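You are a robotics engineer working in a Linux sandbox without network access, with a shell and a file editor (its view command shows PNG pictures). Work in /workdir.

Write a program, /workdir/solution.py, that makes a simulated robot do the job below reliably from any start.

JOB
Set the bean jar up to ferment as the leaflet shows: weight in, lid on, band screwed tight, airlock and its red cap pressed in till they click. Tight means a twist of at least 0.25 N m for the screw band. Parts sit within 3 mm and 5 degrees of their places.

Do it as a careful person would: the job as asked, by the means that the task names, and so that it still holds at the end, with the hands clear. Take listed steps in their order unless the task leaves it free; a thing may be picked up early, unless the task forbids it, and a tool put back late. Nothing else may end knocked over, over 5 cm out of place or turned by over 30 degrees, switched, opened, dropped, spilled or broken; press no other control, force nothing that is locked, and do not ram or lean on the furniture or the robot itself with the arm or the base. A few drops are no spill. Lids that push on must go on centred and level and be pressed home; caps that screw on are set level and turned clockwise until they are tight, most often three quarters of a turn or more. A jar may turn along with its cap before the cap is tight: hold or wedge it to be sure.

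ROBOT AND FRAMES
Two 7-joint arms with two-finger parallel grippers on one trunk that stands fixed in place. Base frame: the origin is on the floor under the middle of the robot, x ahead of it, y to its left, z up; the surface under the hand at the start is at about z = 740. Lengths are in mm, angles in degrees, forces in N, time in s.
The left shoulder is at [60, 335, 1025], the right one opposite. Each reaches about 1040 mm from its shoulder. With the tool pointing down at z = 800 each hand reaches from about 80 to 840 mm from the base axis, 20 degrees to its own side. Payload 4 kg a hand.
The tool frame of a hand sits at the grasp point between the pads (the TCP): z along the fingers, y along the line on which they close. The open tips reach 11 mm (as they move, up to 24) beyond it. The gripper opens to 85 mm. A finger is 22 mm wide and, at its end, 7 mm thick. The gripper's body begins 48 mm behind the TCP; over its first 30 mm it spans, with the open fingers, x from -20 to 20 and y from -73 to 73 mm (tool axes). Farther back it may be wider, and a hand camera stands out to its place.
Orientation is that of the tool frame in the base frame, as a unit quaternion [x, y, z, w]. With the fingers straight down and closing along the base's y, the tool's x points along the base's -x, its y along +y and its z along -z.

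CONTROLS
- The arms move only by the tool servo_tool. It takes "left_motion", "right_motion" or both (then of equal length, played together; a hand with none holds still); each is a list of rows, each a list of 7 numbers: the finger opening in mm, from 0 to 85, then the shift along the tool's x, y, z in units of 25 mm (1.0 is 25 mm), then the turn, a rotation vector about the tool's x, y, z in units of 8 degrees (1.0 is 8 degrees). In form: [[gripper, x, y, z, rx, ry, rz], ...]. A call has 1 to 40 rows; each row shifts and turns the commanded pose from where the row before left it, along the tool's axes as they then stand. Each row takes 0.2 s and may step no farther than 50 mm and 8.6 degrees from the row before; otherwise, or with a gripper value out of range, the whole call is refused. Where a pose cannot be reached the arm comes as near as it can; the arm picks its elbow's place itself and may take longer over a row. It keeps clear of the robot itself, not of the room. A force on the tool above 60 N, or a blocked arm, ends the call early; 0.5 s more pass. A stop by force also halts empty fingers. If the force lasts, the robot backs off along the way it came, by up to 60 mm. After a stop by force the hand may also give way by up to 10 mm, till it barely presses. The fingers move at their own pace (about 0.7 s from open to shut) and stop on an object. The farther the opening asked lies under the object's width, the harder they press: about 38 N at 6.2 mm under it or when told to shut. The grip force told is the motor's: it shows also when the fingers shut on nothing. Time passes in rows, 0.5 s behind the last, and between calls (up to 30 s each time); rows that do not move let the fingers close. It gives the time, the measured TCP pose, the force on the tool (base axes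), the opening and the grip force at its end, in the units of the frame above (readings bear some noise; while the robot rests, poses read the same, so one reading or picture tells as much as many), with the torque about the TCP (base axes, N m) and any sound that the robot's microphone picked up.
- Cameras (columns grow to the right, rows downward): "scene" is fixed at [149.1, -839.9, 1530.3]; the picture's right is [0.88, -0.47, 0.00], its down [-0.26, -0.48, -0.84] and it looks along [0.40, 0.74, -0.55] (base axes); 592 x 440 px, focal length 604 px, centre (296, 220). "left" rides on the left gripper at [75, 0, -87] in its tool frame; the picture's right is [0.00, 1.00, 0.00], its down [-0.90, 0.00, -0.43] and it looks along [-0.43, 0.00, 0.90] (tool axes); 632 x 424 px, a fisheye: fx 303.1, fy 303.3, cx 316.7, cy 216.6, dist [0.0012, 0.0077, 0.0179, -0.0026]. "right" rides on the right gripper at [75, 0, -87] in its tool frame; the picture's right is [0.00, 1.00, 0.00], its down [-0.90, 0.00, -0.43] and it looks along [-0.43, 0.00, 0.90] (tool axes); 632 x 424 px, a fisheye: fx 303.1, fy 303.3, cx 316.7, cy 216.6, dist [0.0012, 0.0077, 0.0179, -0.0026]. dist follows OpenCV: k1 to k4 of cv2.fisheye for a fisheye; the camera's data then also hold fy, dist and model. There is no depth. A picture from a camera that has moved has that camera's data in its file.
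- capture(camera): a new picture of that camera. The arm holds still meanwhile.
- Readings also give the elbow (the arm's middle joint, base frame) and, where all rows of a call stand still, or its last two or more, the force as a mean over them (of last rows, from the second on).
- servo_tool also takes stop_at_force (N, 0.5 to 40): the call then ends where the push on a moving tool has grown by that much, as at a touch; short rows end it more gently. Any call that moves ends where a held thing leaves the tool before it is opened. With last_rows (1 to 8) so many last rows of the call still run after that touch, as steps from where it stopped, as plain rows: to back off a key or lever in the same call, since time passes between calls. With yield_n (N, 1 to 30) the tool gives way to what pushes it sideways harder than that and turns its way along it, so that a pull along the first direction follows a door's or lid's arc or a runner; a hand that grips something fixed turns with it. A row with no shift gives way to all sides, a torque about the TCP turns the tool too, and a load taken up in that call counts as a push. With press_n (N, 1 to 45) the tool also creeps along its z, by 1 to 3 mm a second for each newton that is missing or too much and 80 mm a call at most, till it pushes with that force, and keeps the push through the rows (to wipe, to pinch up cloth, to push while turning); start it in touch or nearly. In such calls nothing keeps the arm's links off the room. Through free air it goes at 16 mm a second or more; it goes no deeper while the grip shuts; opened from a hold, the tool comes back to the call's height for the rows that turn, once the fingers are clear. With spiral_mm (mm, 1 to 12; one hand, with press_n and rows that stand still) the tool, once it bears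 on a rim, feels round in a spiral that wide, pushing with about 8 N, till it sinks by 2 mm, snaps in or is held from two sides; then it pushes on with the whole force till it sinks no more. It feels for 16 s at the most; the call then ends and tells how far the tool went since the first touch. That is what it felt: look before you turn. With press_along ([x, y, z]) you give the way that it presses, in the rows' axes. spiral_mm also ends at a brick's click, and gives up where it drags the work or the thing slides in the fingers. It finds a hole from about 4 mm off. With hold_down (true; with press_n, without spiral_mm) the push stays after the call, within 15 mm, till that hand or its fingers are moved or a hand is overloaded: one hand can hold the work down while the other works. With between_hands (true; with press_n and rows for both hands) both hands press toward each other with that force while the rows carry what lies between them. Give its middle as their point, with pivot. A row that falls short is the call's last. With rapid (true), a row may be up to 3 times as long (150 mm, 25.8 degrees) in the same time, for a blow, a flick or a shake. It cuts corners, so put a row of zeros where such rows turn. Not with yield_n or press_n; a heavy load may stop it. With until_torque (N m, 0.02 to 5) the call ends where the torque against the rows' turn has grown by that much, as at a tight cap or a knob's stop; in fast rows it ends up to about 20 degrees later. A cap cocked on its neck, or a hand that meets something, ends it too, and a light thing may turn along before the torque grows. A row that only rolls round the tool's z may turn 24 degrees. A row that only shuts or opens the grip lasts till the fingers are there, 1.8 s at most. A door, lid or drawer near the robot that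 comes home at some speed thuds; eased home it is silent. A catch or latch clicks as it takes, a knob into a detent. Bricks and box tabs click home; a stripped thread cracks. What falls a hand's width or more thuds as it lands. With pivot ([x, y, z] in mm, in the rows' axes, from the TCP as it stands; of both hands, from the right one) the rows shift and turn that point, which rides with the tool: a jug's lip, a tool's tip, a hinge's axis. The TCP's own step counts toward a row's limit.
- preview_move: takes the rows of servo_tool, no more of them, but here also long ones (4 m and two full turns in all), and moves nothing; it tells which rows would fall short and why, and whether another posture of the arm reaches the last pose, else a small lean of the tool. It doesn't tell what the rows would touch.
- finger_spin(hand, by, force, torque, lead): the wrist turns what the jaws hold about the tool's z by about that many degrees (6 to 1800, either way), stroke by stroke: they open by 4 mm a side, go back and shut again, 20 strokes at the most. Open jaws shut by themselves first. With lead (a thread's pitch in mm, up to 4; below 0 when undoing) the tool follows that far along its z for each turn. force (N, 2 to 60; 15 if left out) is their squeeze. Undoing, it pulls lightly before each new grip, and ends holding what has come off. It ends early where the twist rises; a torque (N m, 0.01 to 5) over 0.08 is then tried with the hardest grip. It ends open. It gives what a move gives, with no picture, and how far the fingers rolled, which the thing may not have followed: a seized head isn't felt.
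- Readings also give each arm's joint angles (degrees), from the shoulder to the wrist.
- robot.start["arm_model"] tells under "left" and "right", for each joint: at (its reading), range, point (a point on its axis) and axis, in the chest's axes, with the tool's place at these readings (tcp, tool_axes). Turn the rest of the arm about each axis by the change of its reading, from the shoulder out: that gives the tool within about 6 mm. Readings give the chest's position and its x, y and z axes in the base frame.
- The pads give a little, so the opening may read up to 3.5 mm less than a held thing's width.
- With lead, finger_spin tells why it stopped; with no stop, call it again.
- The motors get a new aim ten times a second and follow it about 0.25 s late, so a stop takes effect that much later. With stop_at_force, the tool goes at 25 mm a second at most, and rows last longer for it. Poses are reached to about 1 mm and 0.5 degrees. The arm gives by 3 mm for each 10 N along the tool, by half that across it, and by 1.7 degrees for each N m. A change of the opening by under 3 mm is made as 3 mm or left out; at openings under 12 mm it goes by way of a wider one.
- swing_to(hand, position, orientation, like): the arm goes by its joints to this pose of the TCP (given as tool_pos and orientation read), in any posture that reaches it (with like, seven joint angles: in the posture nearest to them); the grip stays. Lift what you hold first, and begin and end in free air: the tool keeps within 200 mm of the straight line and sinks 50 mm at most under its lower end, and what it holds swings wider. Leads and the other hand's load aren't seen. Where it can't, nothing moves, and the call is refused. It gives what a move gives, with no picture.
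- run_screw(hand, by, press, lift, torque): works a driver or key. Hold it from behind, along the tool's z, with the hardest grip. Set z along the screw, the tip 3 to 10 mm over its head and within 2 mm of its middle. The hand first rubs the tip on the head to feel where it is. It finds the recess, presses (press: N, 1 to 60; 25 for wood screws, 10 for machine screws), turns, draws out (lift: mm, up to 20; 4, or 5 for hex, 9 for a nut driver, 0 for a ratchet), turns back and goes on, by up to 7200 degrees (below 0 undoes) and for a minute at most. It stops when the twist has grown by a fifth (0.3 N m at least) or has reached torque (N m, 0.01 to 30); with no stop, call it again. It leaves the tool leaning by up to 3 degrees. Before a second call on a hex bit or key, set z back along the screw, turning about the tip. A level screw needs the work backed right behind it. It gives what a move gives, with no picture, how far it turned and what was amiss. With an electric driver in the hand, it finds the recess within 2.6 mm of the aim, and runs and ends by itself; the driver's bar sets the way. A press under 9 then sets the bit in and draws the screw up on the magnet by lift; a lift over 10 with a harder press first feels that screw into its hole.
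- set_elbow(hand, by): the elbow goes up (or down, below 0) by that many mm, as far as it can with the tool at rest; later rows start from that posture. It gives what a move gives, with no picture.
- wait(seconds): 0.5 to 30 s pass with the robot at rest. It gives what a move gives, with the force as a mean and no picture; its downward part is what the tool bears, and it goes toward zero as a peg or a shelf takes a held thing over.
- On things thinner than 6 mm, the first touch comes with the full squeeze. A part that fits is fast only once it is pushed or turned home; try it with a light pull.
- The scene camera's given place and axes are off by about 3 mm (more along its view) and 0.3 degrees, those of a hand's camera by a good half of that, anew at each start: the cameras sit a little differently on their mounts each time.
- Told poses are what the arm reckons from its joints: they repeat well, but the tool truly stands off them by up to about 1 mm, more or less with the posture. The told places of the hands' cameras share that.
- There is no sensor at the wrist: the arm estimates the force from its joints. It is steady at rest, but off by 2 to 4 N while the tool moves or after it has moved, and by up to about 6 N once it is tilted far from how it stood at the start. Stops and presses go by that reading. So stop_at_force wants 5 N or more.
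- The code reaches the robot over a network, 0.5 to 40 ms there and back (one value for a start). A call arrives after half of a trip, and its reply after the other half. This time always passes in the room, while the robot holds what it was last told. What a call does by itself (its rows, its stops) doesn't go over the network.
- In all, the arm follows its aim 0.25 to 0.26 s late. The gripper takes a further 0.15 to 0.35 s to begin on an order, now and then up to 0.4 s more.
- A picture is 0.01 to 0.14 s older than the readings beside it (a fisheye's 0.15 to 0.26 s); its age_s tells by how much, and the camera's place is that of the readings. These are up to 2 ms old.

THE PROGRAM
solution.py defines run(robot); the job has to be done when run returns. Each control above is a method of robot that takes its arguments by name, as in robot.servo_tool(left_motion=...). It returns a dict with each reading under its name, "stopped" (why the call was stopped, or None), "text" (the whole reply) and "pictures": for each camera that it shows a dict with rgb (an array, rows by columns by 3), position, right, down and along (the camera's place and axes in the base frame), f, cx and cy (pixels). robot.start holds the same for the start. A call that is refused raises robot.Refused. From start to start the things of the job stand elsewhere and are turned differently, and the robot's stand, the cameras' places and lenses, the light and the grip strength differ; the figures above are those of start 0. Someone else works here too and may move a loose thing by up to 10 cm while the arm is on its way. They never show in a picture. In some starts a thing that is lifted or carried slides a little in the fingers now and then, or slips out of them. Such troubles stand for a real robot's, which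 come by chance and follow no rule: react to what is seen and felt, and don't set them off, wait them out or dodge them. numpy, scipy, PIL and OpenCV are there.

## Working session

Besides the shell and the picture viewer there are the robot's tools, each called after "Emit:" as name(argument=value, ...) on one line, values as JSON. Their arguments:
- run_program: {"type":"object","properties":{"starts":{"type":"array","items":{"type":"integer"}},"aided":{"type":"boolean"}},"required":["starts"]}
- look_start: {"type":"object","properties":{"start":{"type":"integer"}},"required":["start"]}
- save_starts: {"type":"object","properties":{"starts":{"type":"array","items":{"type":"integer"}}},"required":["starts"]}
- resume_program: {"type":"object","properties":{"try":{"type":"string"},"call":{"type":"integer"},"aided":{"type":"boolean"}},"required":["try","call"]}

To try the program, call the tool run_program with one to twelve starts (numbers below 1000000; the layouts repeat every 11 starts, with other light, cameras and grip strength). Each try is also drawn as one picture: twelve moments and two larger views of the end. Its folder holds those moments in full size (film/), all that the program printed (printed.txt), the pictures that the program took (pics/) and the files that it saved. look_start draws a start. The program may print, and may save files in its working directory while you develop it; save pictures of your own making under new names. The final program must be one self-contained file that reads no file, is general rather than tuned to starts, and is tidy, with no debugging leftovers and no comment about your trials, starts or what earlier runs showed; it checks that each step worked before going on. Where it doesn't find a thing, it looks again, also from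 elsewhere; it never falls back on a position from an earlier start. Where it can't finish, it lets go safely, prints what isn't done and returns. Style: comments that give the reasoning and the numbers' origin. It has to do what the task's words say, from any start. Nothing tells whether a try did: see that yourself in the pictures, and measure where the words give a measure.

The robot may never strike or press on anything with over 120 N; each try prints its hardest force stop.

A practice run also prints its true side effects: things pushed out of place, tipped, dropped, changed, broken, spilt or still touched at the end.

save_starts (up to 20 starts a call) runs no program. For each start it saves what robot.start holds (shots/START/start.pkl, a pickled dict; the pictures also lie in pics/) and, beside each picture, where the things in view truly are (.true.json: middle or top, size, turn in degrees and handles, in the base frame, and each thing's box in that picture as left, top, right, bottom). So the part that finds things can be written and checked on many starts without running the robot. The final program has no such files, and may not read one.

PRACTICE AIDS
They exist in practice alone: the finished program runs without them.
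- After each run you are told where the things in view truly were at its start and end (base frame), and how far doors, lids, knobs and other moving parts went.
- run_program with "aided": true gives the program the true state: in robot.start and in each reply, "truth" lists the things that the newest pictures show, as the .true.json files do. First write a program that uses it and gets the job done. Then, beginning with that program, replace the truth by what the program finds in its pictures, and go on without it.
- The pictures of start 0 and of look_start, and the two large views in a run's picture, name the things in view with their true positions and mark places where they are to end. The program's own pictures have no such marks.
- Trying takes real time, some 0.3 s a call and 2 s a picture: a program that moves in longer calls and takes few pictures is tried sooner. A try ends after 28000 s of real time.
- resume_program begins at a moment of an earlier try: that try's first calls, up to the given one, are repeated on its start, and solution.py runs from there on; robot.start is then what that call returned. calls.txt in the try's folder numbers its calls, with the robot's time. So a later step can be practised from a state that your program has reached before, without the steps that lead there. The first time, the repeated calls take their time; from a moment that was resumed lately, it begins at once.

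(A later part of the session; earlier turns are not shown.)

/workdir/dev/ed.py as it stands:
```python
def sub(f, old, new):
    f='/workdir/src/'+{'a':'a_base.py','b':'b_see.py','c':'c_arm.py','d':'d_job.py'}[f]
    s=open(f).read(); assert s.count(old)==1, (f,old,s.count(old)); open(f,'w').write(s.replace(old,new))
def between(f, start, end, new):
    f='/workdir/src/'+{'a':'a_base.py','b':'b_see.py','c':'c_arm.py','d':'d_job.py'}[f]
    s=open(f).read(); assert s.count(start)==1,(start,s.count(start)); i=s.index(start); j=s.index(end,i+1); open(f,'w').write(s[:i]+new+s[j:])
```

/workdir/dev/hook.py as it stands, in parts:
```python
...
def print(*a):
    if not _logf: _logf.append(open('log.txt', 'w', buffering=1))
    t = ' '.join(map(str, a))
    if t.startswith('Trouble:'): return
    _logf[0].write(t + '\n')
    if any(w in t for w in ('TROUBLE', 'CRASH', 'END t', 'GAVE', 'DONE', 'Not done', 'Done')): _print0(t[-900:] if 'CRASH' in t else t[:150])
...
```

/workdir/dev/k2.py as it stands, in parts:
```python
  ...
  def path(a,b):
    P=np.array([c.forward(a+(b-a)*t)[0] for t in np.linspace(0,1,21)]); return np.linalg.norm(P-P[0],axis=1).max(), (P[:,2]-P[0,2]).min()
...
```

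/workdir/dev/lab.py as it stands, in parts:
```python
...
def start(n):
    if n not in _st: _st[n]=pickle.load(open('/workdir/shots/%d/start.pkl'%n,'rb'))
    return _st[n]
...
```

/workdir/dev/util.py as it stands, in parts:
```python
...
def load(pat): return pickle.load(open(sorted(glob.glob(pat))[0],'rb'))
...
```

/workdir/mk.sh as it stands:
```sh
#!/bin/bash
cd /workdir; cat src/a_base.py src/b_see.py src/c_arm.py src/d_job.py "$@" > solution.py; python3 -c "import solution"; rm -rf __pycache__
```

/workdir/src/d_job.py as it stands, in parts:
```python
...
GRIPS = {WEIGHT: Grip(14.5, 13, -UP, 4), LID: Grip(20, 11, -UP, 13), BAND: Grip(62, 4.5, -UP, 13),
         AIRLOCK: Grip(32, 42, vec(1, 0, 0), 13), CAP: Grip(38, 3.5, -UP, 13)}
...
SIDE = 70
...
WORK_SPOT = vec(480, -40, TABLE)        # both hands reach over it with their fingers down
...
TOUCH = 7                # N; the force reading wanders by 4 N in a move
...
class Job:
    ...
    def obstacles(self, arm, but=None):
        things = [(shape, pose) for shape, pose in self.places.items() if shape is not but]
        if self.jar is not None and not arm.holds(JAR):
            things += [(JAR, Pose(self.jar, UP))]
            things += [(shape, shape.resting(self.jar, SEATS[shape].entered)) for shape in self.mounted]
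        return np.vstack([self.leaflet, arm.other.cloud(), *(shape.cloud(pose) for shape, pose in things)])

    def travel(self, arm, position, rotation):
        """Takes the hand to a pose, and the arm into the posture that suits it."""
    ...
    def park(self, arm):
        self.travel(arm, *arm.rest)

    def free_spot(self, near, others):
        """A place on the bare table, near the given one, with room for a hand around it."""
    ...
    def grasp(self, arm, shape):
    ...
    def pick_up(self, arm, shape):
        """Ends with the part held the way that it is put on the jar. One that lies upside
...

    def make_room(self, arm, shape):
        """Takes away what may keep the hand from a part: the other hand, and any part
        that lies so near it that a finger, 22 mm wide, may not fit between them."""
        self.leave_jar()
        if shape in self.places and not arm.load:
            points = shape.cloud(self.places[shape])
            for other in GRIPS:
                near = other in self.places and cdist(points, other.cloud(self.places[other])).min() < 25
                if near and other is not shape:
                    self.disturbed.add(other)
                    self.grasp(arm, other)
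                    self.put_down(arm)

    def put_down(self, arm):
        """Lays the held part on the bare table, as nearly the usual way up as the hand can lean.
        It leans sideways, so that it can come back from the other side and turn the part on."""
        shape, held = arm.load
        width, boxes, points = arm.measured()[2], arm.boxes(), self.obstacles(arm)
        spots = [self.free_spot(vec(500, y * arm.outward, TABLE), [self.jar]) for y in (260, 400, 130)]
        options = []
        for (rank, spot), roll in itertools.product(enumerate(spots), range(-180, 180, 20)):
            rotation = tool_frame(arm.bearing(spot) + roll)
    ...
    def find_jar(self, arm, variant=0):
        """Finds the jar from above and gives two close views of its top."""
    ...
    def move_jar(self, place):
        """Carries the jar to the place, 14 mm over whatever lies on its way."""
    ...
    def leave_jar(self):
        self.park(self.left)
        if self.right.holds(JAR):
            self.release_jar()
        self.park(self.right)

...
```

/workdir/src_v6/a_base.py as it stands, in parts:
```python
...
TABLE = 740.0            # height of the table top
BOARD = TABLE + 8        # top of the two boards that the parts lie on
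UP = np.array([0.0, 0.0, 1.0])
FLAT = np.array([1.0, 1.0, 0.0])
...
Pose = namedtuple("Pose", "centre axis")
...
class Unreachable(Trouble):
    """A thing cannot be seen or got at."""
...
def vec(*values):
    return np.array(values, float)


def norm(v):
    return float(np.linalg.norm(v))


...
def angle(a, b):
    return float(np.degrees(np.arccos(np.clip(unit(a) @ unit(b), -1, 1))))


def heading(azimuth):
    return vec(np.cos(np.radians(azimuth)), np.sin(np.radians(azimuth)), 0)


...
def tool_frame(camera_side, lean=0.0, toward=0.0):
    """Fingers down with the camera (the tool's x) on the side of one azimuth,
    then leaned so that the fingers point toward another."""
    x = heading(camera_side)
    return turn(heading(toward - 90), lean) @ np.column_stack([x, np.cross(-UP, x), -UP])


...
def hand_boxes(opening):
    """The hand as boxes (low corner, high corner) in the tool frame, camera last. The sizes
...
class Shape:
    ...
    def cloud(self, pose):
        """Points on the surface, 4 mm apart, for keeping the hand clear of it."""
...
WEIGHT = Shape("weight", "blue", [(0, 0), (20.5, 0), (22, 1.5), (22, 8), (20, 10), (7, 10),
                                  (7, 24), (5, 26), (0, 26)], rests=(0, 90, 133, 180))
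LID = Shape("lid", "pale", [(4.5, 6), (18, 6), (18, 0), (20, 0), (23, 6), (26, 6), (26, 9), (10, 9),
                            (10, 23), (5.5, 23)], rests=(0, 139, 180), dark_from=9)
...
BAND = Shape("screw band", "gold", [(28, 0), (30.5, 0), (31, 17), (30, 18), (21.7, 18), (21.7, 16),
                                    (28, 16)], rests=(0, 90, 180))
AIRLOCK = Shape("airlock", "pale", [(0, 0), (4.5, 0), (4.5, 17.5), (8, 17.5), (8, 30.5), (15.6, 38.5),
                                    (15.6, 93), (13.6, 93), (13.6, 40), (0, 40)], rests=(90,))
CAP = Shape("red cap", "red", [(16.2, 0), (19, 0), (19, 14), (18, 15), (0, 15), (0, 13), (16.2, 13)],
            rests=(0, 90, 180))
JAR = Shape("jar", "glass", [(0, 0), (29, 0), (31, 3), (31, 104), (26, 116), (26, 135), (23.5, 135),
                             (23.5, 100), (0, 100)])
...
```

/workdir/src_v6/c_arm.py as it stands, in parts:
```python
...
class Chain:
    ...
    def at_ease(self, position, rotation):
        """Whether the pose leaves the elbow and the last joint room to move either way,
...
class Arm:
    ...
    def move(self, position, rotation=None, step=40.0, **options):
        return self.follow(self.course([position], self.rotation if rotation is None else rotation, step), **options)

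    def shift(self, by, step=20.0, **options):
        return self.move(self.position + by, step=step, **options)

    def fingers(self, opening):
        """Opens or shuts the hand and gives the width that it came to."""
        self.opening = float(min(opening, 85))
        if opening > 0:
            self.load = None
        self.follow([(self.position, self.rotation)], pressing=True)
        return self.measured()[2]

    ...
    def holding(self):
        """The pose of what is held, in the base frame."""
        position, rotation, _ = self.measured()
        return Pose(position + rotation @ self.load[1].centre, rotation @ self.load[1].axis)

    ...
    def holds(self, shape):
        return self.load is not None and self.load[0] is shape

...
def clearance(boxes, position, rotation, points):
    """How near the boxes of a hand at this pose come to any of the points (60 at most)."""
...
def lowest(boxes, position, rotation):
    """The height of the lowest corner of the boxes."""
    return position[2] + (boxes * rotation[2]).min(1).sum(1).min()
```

View /workdir/view/c.png

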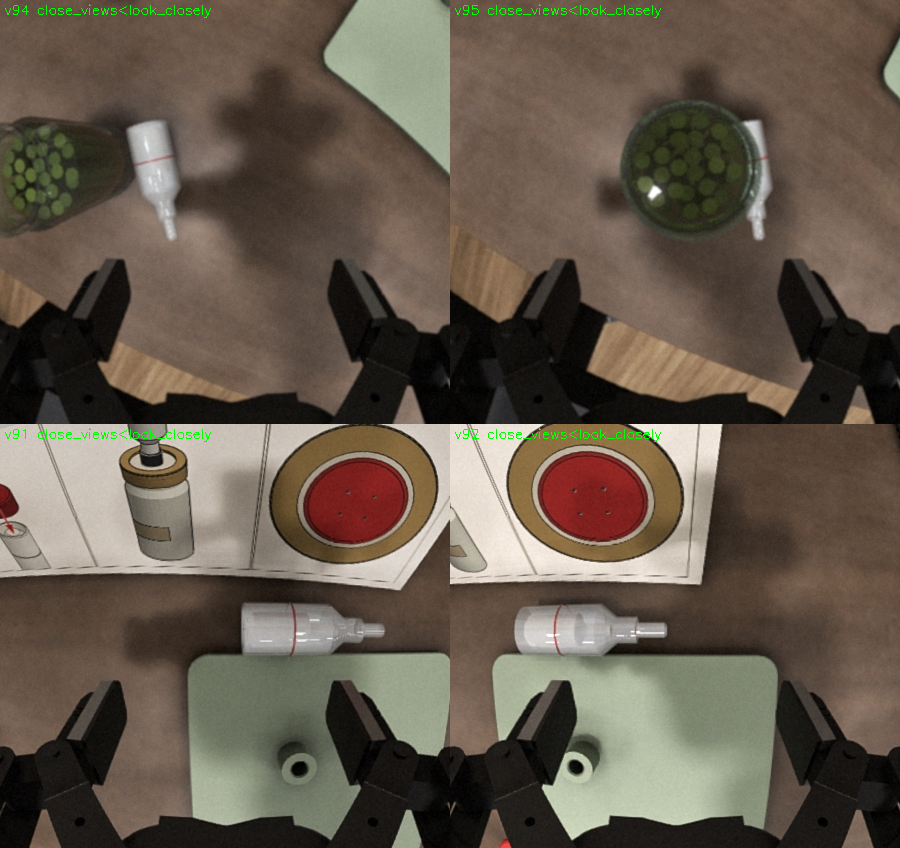

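```bash
cd /workdir && python3 - <<'E'
import sys; sys.path.insert(0,'dev')
from ed import *
between('d','    def make_room(self, arm, shape):','    def put_down(self, arm):','''    def make_room(self, arm, shape):
        """Takes away what may keep the hand from a part: the other hand, the jar if it stands
        within the 73 mm that the hand spans to each side, and any part that lies so near
        that a finger, 22 mm wide, may not fit between them."""
        self.leave_jar()
        if shape in self.places and not arm.load:
            pose = self.places[shape]
            if pose.centre[2] < BOARD + 60 and norm((pose.centre - self.jar) * FLAT) < JAR.radius + 73:
                self.find_jar(self.right)
                self.move_jar(self.free_spot(WORK_SPOT, []))
                self.park(self.right)
            for other in GRIPS:
                near = other in self.places and cdist(shape.cloud(pose), other.cloud(self.places[other])).min() < 25
                if near and other is not shape:
                    self.disturbed.add(other)
                    self.grasp(arm, other)
                    self.put_down(arm)

''')
E
awk 'length>120' src/*.py
cat > dev/beside.py <<'E'


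# ======== development: lays one part right beside the jar first (not part of the final program)
_stack0 = Job.stack
_B = dict(done=False)
def _stack(self, shape):
    if 'rng' not in _B:
        _B['rng'] = np.random.default_rng(int(self.left.robot.start['pictures']['left']['rgb'].astype(np.int64).sum()) % 100000)
        _B['shape'] = [AIRLOCK, CAP, BAND, AIRLOCK, LID, WEIGHT, AIRLOCK, CAP][_B['rng'].integers(8)]
    if shape is _B['shape'] and not _B['done'] and shape not in self.mounted:
        arm = self.right if shape in (AIRLOCK, CAP) else self.left
        self.pick_up(arm, shape)
        _B['done'] = True
        held = arm.load[1]
        # the pads close along the jar's tangent; the hand leans away from the jar and lets go 6 mm over the table
        best = None
        boxes, points = hand_boxes(GRIPS[shape].width + 18), self.obstacles(arm)
        azs = list(_B['rng'].permutation(np.arange(0, 360, 15)))
        for gap in (3, 8, 14, 20):
            for az in azs:
                if self.right.holds(JAR) and angle(heading(az), -heading(SIDE)) < 80: continue
                spot = self.jar + heading(az) * (JAR.radius + gap + (shape.radius if shape is not AIRLOCK else 47))
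                if len(self.boards) and np.linalg.norm((self.boards - spot)[:, :2], axis=1).min() < 40: continue
                for side in (0, 180):
                    for lean in (0, 10, 20, 30):
                        R = tool_frame(az + side, lean, az + 180)
                        part = shape.cloud(Pose(R @ held.centre, R @ held.axis))[:, 2].min()
                        hand = lowest(boxes, np.zeros(3), R)
                        pos = vec(*spot[:2], TABLE) - R @ held.centre * FLAT - min(part - 2, hand - 3) * UP
                        if all(arm.chain.at_ease(at, R) and clearance(boxes, at, R, points) > 5 for at in (pos, pos - 60 * R[:, 2])):
                            best = pos, R, az, gap, lean; break
                    if best: break
                if best: break
            if best: break
        if best is None:
            print('DONE no place beside the jar'); return _stack0(self, shape)
        pos, R, az, gap, lean = best
        self.travel(arm, pos - 60 * R[:, 2] + 0 * UP, R)
        arm.move(pos, step=4, touch=TOUCH + 3)
        self.places[shape] = arm.holding()
        arm.fingers(GRIPS[shape].width + 16); arm.shift(-60 * R[:, 2]); arm.fingers(85)
        print('DONE beside', shape.name, az, gap, lean, self.places[shape].centre, self.jar)
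        _B['force'] = shape
    return _stack0(self, shape)
Job.stack = _stack
_plan1 = Job.plan_grasp
def _plan2(self, arm, shape, pose):
    if _B.get('force') is shape:
        _B['force'] = None
        raise Unreachable('forced')
    return _plan1(self, arm, shape, pose)
Job.plan_grasp = _plan2
E
./mk.sh dev/hook.py dev/beside.py
```

```text
(no output)
```

Emit:
run_program(starts=[0,1,2,3,4,5,6,7,8,9,10], aided=true)

```text
start 0: the program ran to its end; ended at 605 s after 395 calls; force stops 0; side effects: none; picture: runs/046_start0/film.png
truly, at the start (base frame, mm): bean jar middle [660.0, -24.0, 807.0], turned -70.0 degrees; pickle weight middle [619.0, 216.0, 761.0], turned -174.0 degrees; vented lid middle [674.0, 282.0, 759.0], turned 83.0 degrees; screw band middle [584.0, 119.0, 755.0], turned -170.0 degrees; airlock middle [653.0, -143.0, 764.0], turned -107.0 degrees; airlock cap middle [732.0, -229.0, 755.0], turned -171.0 degrees; pale green peg board middle [685.0, -196.0, 754.0], turned -95.0 degrees; pale green board middle [698.0, 182.0, 744.0], turned -99.0 degrees
truly, at the end (base frame, mm): bean jar middle [661.0, -24.0, 807.0], turned -69.0 degrees; pickle weight middle [660.0, -23.0, 855.0], turned 175.0 degrees; vented lid middle [660.0, -24.0, 880.0], turned 63.0 degrees; screw band middle [661.0, -24.0, 871.0], turned -36.0 degrees; airlock middle [660.0, -24.0, 920.0], turned -111.0 degrees; airlock cap middle [660.0, -24.0, 964.0], turned 56.0 degrees; pale green peg board middle [685.0, -196.0, 754.0], turned -95.0 degrees; pale green board middle [698.0, 182.0, 744.0], turned -99.0 degrees
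DONE beside red cap 300 3 30 [505.2 -89.6 757.6] [479.0 -43.4 807.5]
 406.6 #255 TROUBLE grasp<pick_up: forced
Done: the jar is set up to ferment.
END t 604 calls 395 pics 81

start 1: the program ran to its end; ended at 595 s after 378 calls; force stops 0; side effects: none; picture: runs/046_start1/film.png
truly, at the start (base frame, mm): bean jar middle [657.0, -65.0, 807.0], turned -110.0 degrees; pickle weight middle [725.0, 83.0, 761.0], turned -40.0 degrees; vented lid middle [785.0, 192.0, 759.0], turned 16.0 degrees; screw band middle [577.0, 122.0, 757.0], turned 121.0 degrees; airlock middle [648.0, -342.0, 764.0], turned 165.0 degrees; airlock cap middle [740.0, -255.0, 755.0], turned 86.0 degrees; pale green board middle [689.0, 114.0, 744.0], turned -93.0 degrees; pale green peg board middle [655.0, -258.0, 754.0], turned -102.0 degrees
truly, at the end (base frame, mm): bean jar middle [658.0, -64.0, 807.0], turned -112.0 degrees; pickle weight middle [658.0, -65.0, 855.0], turned -40.0 degrees; vented lid middle [657.0, -64.0, 880.0], turned 8.0 degrees; screw band middle [658.0, -64.0, 871.0], turned -84.0 degrees; airlock middle [657.0, -64.0, 921.0], turned -99.0 degrees; airlock cap middle [657.0, -64.0, 964.0], turned 159.0 degrees; pale green peg board middle [655.0, -258.0, 754.0], turned -102.0 degrees; pale green board middle [689.0, 114.0, 744.0], turned -93.0 degrees
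DONE beside red cap 120 3 30 [454.2 4.5 756.4] [480.6 -40.7 807.5]
 418.4 #256 TROUBLE grasp<pick_up: forced
Done: the jar is set up to ferment.
END t 595 calls 378 pics 81

start 2: the program ran to its end; ended at 658 s after 447 calls; force stops 0; side effects: none; picture: runs/046_start2/film.png
truly, at the start (base frame, mm): bean jar middle [729.0, -91.0, 807.0], turned -74.0 degrees; pickle weight middle [770.0, 90.0, 761.0], turned -16.0 degrees; vented lid middle [627.0, 19.0, 756.0], turned -161.0 degrees; screw band middle [669.0, 142.0, 757.0], turned 18.0 degrees; airlock middle [743.0, -195.0, 764.0], turned -109.0 degrees; airlock cap middle [708.0, -350.0, 755.0], turned 172.0 degrees
truly, at the end (base frame, mm): bean jar middle [728.0, -91.0, 807.0], turned -70.0 degrees; pickle weight middle [728.0, -91.0, 855.0], turned -1.0 degrees; vented lid middle [728.0, -91.0, 880.0], turned 165.0 degrees; screw band middle [728.0, -91.0, 871.0], turned -158.0 degrees; airlock middle [728.0, -90.0, 921.0], turned -116.0 degrees; airlock cap middle [728.0, -90.0, 964.0], turned 78.0 degrees; pale green peg board middle [730.0, -272.0, 754.0], turned -94.0 degrees; pale green board middle [746.0, 110.0, 744.0], turned -90.0 degrees
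  94.3 #68 TROUBLE grasp<pick_up: the weight slipped out of the fingers
 114.5 #85 TROUBLE grasp<pick_up: the weight slipped out of the fingers
DONE beside red cap 285 3 30 [483.0 -105.2 757.4] [469.1 -53.7 807.5]
 488.1 #327 TROUBLE grasp<pick_up: forced
Done: the jar is set up to ferment.
END t 658 calls 447 pics 95

start 3: the program ran to its end; ended at 782 s after 531 calls; force stops 0; side effects: none; picture: runs/046_start3/film.png
truly, at the start (base frame, mm): bean jar middle [675.0, -85.0, 807.0], turned -100.0 degrees; pickle weight middle [702.0, 56.0, 761.0], turned -118.0 degrees; vented lid middle [761.0, 174.0, 759.0], turned -16.0 degrees; screw band middle [581.0, 15.0, 755.0], turned -164.0 degrees; airlock middle [677.0, -331.0, 764.0], turned 150.0 degrees; airlock cap middle [600.0, -197.0, 755.0], turned 26.0 degrees; pale green peg board middle [647.0, -282.0, 754.0], turned -97.0 degrees
truly, at the end (base frame, mm): bean jar middle [674.0, -85.0, 807.0], turned -100.0 degrees; pickle weight middle [675.0, -85.0, 855.0], turned -121.0 degrees; vented lid middle [674.0, -85.0, 880.0], turned 74.0 degrees; screw band middle [674.0, -85.0, 871.0], turned -16.0 degrees; airlock middle [674.0, -85.0, 920.0], turned -95.0 degrees; airlock cap middle [674.0, -85.0, 964.0], turned 15.0 degrees; pale green peg board middle [647.0, -282.0, 754.0], turned -97.0 degrees; pale green board middle [697.0, 91.0, 744.0], turned -92.0 degrees
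DONE beside lid 75 3 20 [442.9 -2.4 759.6] [428.2 -61.0 807.5]
 162.7 #115 TROUBLE grasp<pick_up: forced
 488.0 #313 TROUBLE travel<hover: the airlock slipped out of the fingers
 533.5 #344 TROUBLE travel<travel: the airlock slipped out of the fingers
Done: the jar is set up to ferment.
END t 782 calls 531 pics 111

start 4: the program ran to its end; ended at 1333 s after 886 calls; force stops 0; side effects: none; picture: runs/046_start4/film.png
truly, at the start (base frame, mm): bean jar middle [661.0, -13.0, 807.0], turned -105.0 degrees; pickle weight middle [766.0, 251.0, 761.0], turned 171.0 degrees; vented lid middle [582.0, 176.0, 759.0], turned 99.0 degrees; screw band middle [727.0, 125.0, 757.0], turned 172.0 degrees; airlock middle [710.0, -279.0, 764.0], turned 137.0 degrees; airlock cap middle [793.0, -138.0, 752.0], turned -126.0 degrees
truly, at the end (base frame, mm): bean jar middle [661.0, -14.0, 807.0], turned -104.0 degrees; pickle weight middle [661.0, -14.0, 855.0], turned 167.0 degrees; vented lid middle [661.0, -14.0, 880.0], turned 100.0 degrees; screw band middle [661.0, -14.0, 871.0], turned -13.0 degrees; airlock middle [419.0, 15.0, 756.0], turned -135.0 degrees; airlock cap middle [793.0, -138.0, 752.0], turned -126.0 degrees; pale green peg board middle [676.0, -231.0, 754.0], turned -96.0 degrees; pale green board middle [680.0, 164.0, 744.0], turned -79.0 degrees
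DONE beside airlock 135 3 10 [421.6 14.3 764.4] [480.0 -41.0 807.5]
 453.2 #287 TROUBLE close_views<look_closely: the right hand cannot get a close look
 461.0 #293 TROUBLE locate<grasp: the airlock is not made out anywhere
 564.9 #359 TROUBLE close_views<look_closely: the right hand cannot get a close look
 564.9 #359 TROUBLE locate<grasp: the airlock is not made out anywhere
 676.3 #435 TROUBLE close_views<look_closely: the right hand cannot get a close look
 689.9 #447 TROUBLE locate<grasp: the airlock is not made out anywhere
 792.2 #517 TROUBLE close_views<look_closely: the right hand cannot get a close look
 800.7 #523 TROUBLE locate<grasp: the airlock is not made out anywhere
 913.7 #595 TROUBLE close_views<look_closely: the right hand cannot get a close look
 913.7 #595 TROUBLE locate<grasp: the airlock is not made out anywhere
1015.5 #665 TROUBLE close_views<look_closely: the right hand cannot get a close look
1028.8 #677 TROUBLE locate<grasp: the airlock is not made out anywhere
1126.9 #747 TROUBLE close_views<look_closely: the right hand cannot get a close look
1139.9 #759 TROUBLE locate<grasp: the airlock is not made out anywhere
1246.0 #826 TROUBLE close_views<look_closely: the right hand cannot get a close look
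1261.4 #838 TROUBLE locate<grasp: the airlock is not made out anywhere
Not done: press the airlock in, press the red cap on.
END t 1333 calls 886 pics 255

start 5: the program ran to its end; ended at 680 s after 451 calls; force stops 0; side effects: none; picture: runs/046_start5/film.png
truly, at the start (base frame, mm): bean jar middle [710.0, -114.0, 807.0], turned -80.0 degrees; pickle weight middle [864.0, 28.0, 759.0], turned -165.0 degrees; vented lid middle [710.0, 179.0, 759.0], turned 178.0 degrees; screw band middle [682.0, 24.0, 757.0], turned -164.0 degrees; airlock middle [711.0, -376.0, 764.0], turned 42.0 degrees; airlock cap middle [781.0, -325.0, 755.0], turned 180.0 degrees; pale green peg board middle [742.0, -282.0, 754.0], turned -89.0 degrees
truly, at the end (base frame, mm): bean jar middle [712.0, -113.0, 807.0], turned -82.0 degrees; pickle weight middle [713.0, -113.0, 855.0], turned -106.0 degrees; vented lid middle [713.0, -113.0, 880.0], turned 174.0 degrees; screw band middle [712.0, -113.0, 871.0], turned 21.0 degrees; airlock middle [713.0, -113.0, 920.0], turned -110.0 degrees; airlock cap middle [713.0, -113.0, 964.0], turned -146.0 degrees; pale green peg board middle [742.0, -282.0, 754.0], turned -89.0 degrees; pale green board middle [746.0, 110.0, 744.0], turned -90.0 degrees
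 172.3 #124 TROUBLE grasp<pick_up: the lid is no longer where it was
DONE beside red cap 75 3 20 [494.0 11.9 756.4] [480.3 -39.4 807.5]
 488.7 #315 TROUBLE close_views<look_closely: the right hand cannot get a close look
 500.9 #324 TROUBLE grasp<pick_up: forced
Done: the jar is set up to ferment.
END t 680 calls 451 pics 94

start 6: the program ran to its end; ended at 636 s after 427 calls; force stops 0; side effects: none; picture: runs/046_start6/film.png
truly, at the start (base frame, mm): bean jar middle [660.0, -59.0, 807.0], turned -81.0 degrees; pickle weight middle [616.0, 89.0, 761.0], turned -116.0 degrees; vented lid middle [758.0, 255.0, 759.0], turned 121.0 degrees; screw band middle [604.0, 188.0, 757.0], turned -15.0 degrees; airlock middle [646.0, -342.0, 764.0], turned 5.0 degrees; airlock cap middle [607.0, -228.0, 755.0], turned 135.0 degrees
truly, at the end (base frame, mm): bean jar middle [661.0, -57.0, 807.0], turned -81.0 degrees; pickle weight middle [661.0, -58.0, 855.0], turned -116.0 degrees; vented lid middle [661.0, -57.0, 880.0], turned 112.0 degrees; screw band middle [661.0, -57.0, 871.0], turned 160.0 degrees; airlock middle [661.0, -57.0, 920.0], turned 62.0 degrees; airlock cap middle [661.0, -57.0, 964.0], turned -68.0 degrees; pale green peg board middle [696.0, -240.0, 754.0], turned -90.0 degrees; pale green board middle [689.0, 171.0, 744.0], turned -93.0 degrees
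 311.4 #191 TROUBLE travel<click_in: the airlock slipped out of the fingers
 444.1 #289 TROUBLE travel<hover: the red cap slipped out of the fingers
Done: the jar is set up to ferment.
END t 636 calls 427 pics 91

start 7: the program ran to its end; ended at 744 s after 498 calls; force stops 0; side effects: none; picture: runs/046_start7/film.png
truly, at the start (base frame, mm): bean jar middle [711.0, 39.0, 807.0], turned -110.0 degrees; pickle weight middle [845.0, 106.0, 758.0], turned -99.0 degrees; vented lid middle [707.0, 261.0, 759.0], turned 72.0 degrees; screw band middle [655.0, 170.0, 757.0], turned -171.0 degrees; airlock middle [706.0, -254.0, 764.0], turned 56.0 degrees; airlock cap middle [625.0, -151.0, 753.0], turned -80.0 degrees; pale green board middle [727.0, 203.0, 744.0], turned -86.0 degrees
truly, at the end (base frame, mm): bean jar middle [712.0, 40.0, 807.0], turned -112.0 degrees; pickle weight middle [711.0, 40.0, 855.0], turned -7.0 degrees; vented lid middle [712.0, 40.0, 880.0], turned 56.0 degrees; screw band middle [712.0, 40.0, 871.0], turned 123.0 degrees; airlock middle [712.0, 40.0, 920.0], turned -109.0 degrees; airlock cap middle [712.0, 40.0, 964.0], turned -81.0 degrees; pale green board middle [727.0, 203.0, 744.0], turned -86.0 degrees; pale green peg board middle [746.0, -190.0, 754.0], turned -90.0 degrees
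DONE beside screw band 90 3 20 [479.7 25.9 761.2] [479.1 -39.9 807.5]
 252.4 #177 TROUBLE grasp<pick_up: forced
Done: the jar is set up to ferment.
END t 744 calls 498 pics 101

start 8: the program ran to its end; ended at 605 s after 433 calls; force stops 0; side effects: none; picture: runs/046_start8/film.png
truly, at the start (base frame, mm): bean jar middle [677.0, -80.0, 807.0], turned -83.0 degrees; pickle weight middle [707.0, 84.0, 761.0], turned 102.0 degrees; vented lid middle [785.0, 209.0, 759.0], turned 65.0 degrees; screw band middle [583.0, 75.0, 755.0], turned -46.0 degrees; airlock middle [651.0, -363.0, 764.0], turned -16.0 degrees; airlock cap middle [713.0, -303.0, 755.0], turned -138.0 degrees
truly, at the end (base frame, mm): bean jar middle [677.0, -79.0, 807.0], turned -81.0 degrees; pickle weight middle [677.0, -78.0, 855.0], turned 122.0 degrees; vented lid middle [677.0, -78.0, 880.0], turned 33.0 degrees; screw band middle [677.0, -79.0, 877.0], turned 47.0 degrees; airlock middle [651.0, -363.0, 764.0], turned -16.0 degrees; airlock cap middle [713.0, -303.0, 755.0], turned -138.0 degrees; pale green peg board middle [689.0, -265.0, 754.0], turned -96.0 degrees; pale green board middle [698.0, 146.0, 744.0], turned -91.0 degrees
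  92.7 #67 TROUBLE grasp<pick_up: the weight is no longer where it was
DONE beside screw band 75 3 20 [485.9 13.1 760.6] [469.1 -49.9 807.5]
 265.8 #195 TROUBLE grasp<pick_up: forced
 368.0 #260 TROUBLE aim<put_on: the lid no longer lies level in its place
 513.8 #367 TROUBLE take_jar<hold_jar: the jar is no longer where it was
 531.2 #379 TROUBLE close_views<top_views: the left hand cannot get a close look
 533.9 #381 TROUBLE close_views<top_views: the left hand cannot get a close look
 535.6 #383 TROUBLE close_views<top_views: the left hand cannot get a close look
 537.4 #385 TROUBLE close_views<top_views: the left hand cannot get a close look
 539.1 #387 TROUBLE close_views<top_views: the left hand cannot get a close look
Not done: screw the band on tight, clear the way for the airlock, press the airlock in, press the red cap on.
END t 605 calls 433 pics 98

start 9: the program ran to its end; ended at 605 s after 410 calls; force stops 0; side effects: none; picture: runs/046_start9/film.png
truly, at the start (base frame, mm): bean jar middle [690.0, -15.0, 807.0], turned -83.0 degrees; pickle weight middle [704.0, 149.0, 761.0], turned -20.0 degrees; vented lid middle [732.0, 269.0, 759.0], turned 105.0 degrees; screw band middle [604.0, 129.0, 757.0], turned -35.0 degrees; airlock middle [575.0, -249.0, 764.0], turned 36.0 degrees; airlock cap middle [662.0, -168.0, 755.0], turned -97.0 degrees; pale green peg board middle [681.0, -252.0, 754.0], turned -97.0 degrees; pale green board middle [664.0, 195.0, 744.0], turned -78.0 degrees
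truly, at the end (base frame, mm): bean jar middle [691.0, -14.0, 807.0], turned -82.0 degrees; pickle weight middle [691.0, -14.0, 855.0], turned -20.0 degrees; vented lid middle [691.0, -14.0, 880.0], turned 80.0 degrees; screw band middle [691.0, -14.0, 871.0], turned 142.0 degrees; airlock middle [691.0, -14.0, 920.0], turned -116.0 degrees; airlock cap middle [691.0, -14.0, 964.0], turned -118.0 degrees; pale green board middle [664.0, 195.0, 744.0], turned -78.0 degrees; pale green peg board middle [681.0, -252.0, 754.0], turned -97.0 degrees
DONE beside airlock 0 3 10 [563.8 -39.9 762.8] [480.8 -39.6 807.5]
 321.8 #201 TROUBLE grasp<pick_up: forced
Done: the jar is set up to ferment.
END t 605 calls 410 pics 84

start 10: the program ran to its end; ended at 558 s after 377 calls; force stops 0; side effects: none; picture: runs/046_start10/film.png
truly, at the start (base frame, mm): bean jar middle [723.0, -169.0, 807.0], turned -66.0 degrees; pickle weight middle [623.0, 40.0, 758.0], turned 5.0 degrees; vented lid middle [740.0, 145.0, 759.0], turned -100.0 degrees; screw band middle [765.0, -12.0, 757.0], turned -171.0 degrees; airlock middle [716.0, -359.0, 764.0], turned 43.0 degrees; airlock cap middle [695.0, -267.0, 755.0], turned -155.0 degrees; pale green peg board middle [743.0, -339.0, 754.0], turned -89.0 degrees; pale green board middle [744.0, 58.0, 744.0], turned -77.0 degrees
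truly, at the end (base frame, mm): bean jar middle [724.0, -169.0, 807.0], turned -65.0 degrees; pickle weight middle [725.0, -169.0, 855.0], turned -63.0 degrees; vented lid middle [723.0, -168.0, 880.0], turned -98.0 degrees; screw band middle [724.0, -169.0, 871.0], turned 18.0 degrees; airlock middle [723.0, -168.0, 920.0], turned 179.0 degrees; airlock cap middle [723.0, -168.0, 964.0], turned -167.0 degrees; pale green peg board middle [743.0, -339.0, 754.0], turned -89.0 degrees
 103.1 #77 TROUBLE travel<hover: the weight slipped out of the fingers
 343.4 #216 TROUBLE travel<click_in: the airlock slipped out of the fingers
Done: the jar is set up to ferment.
END t 558 calls 377 pics 79
```

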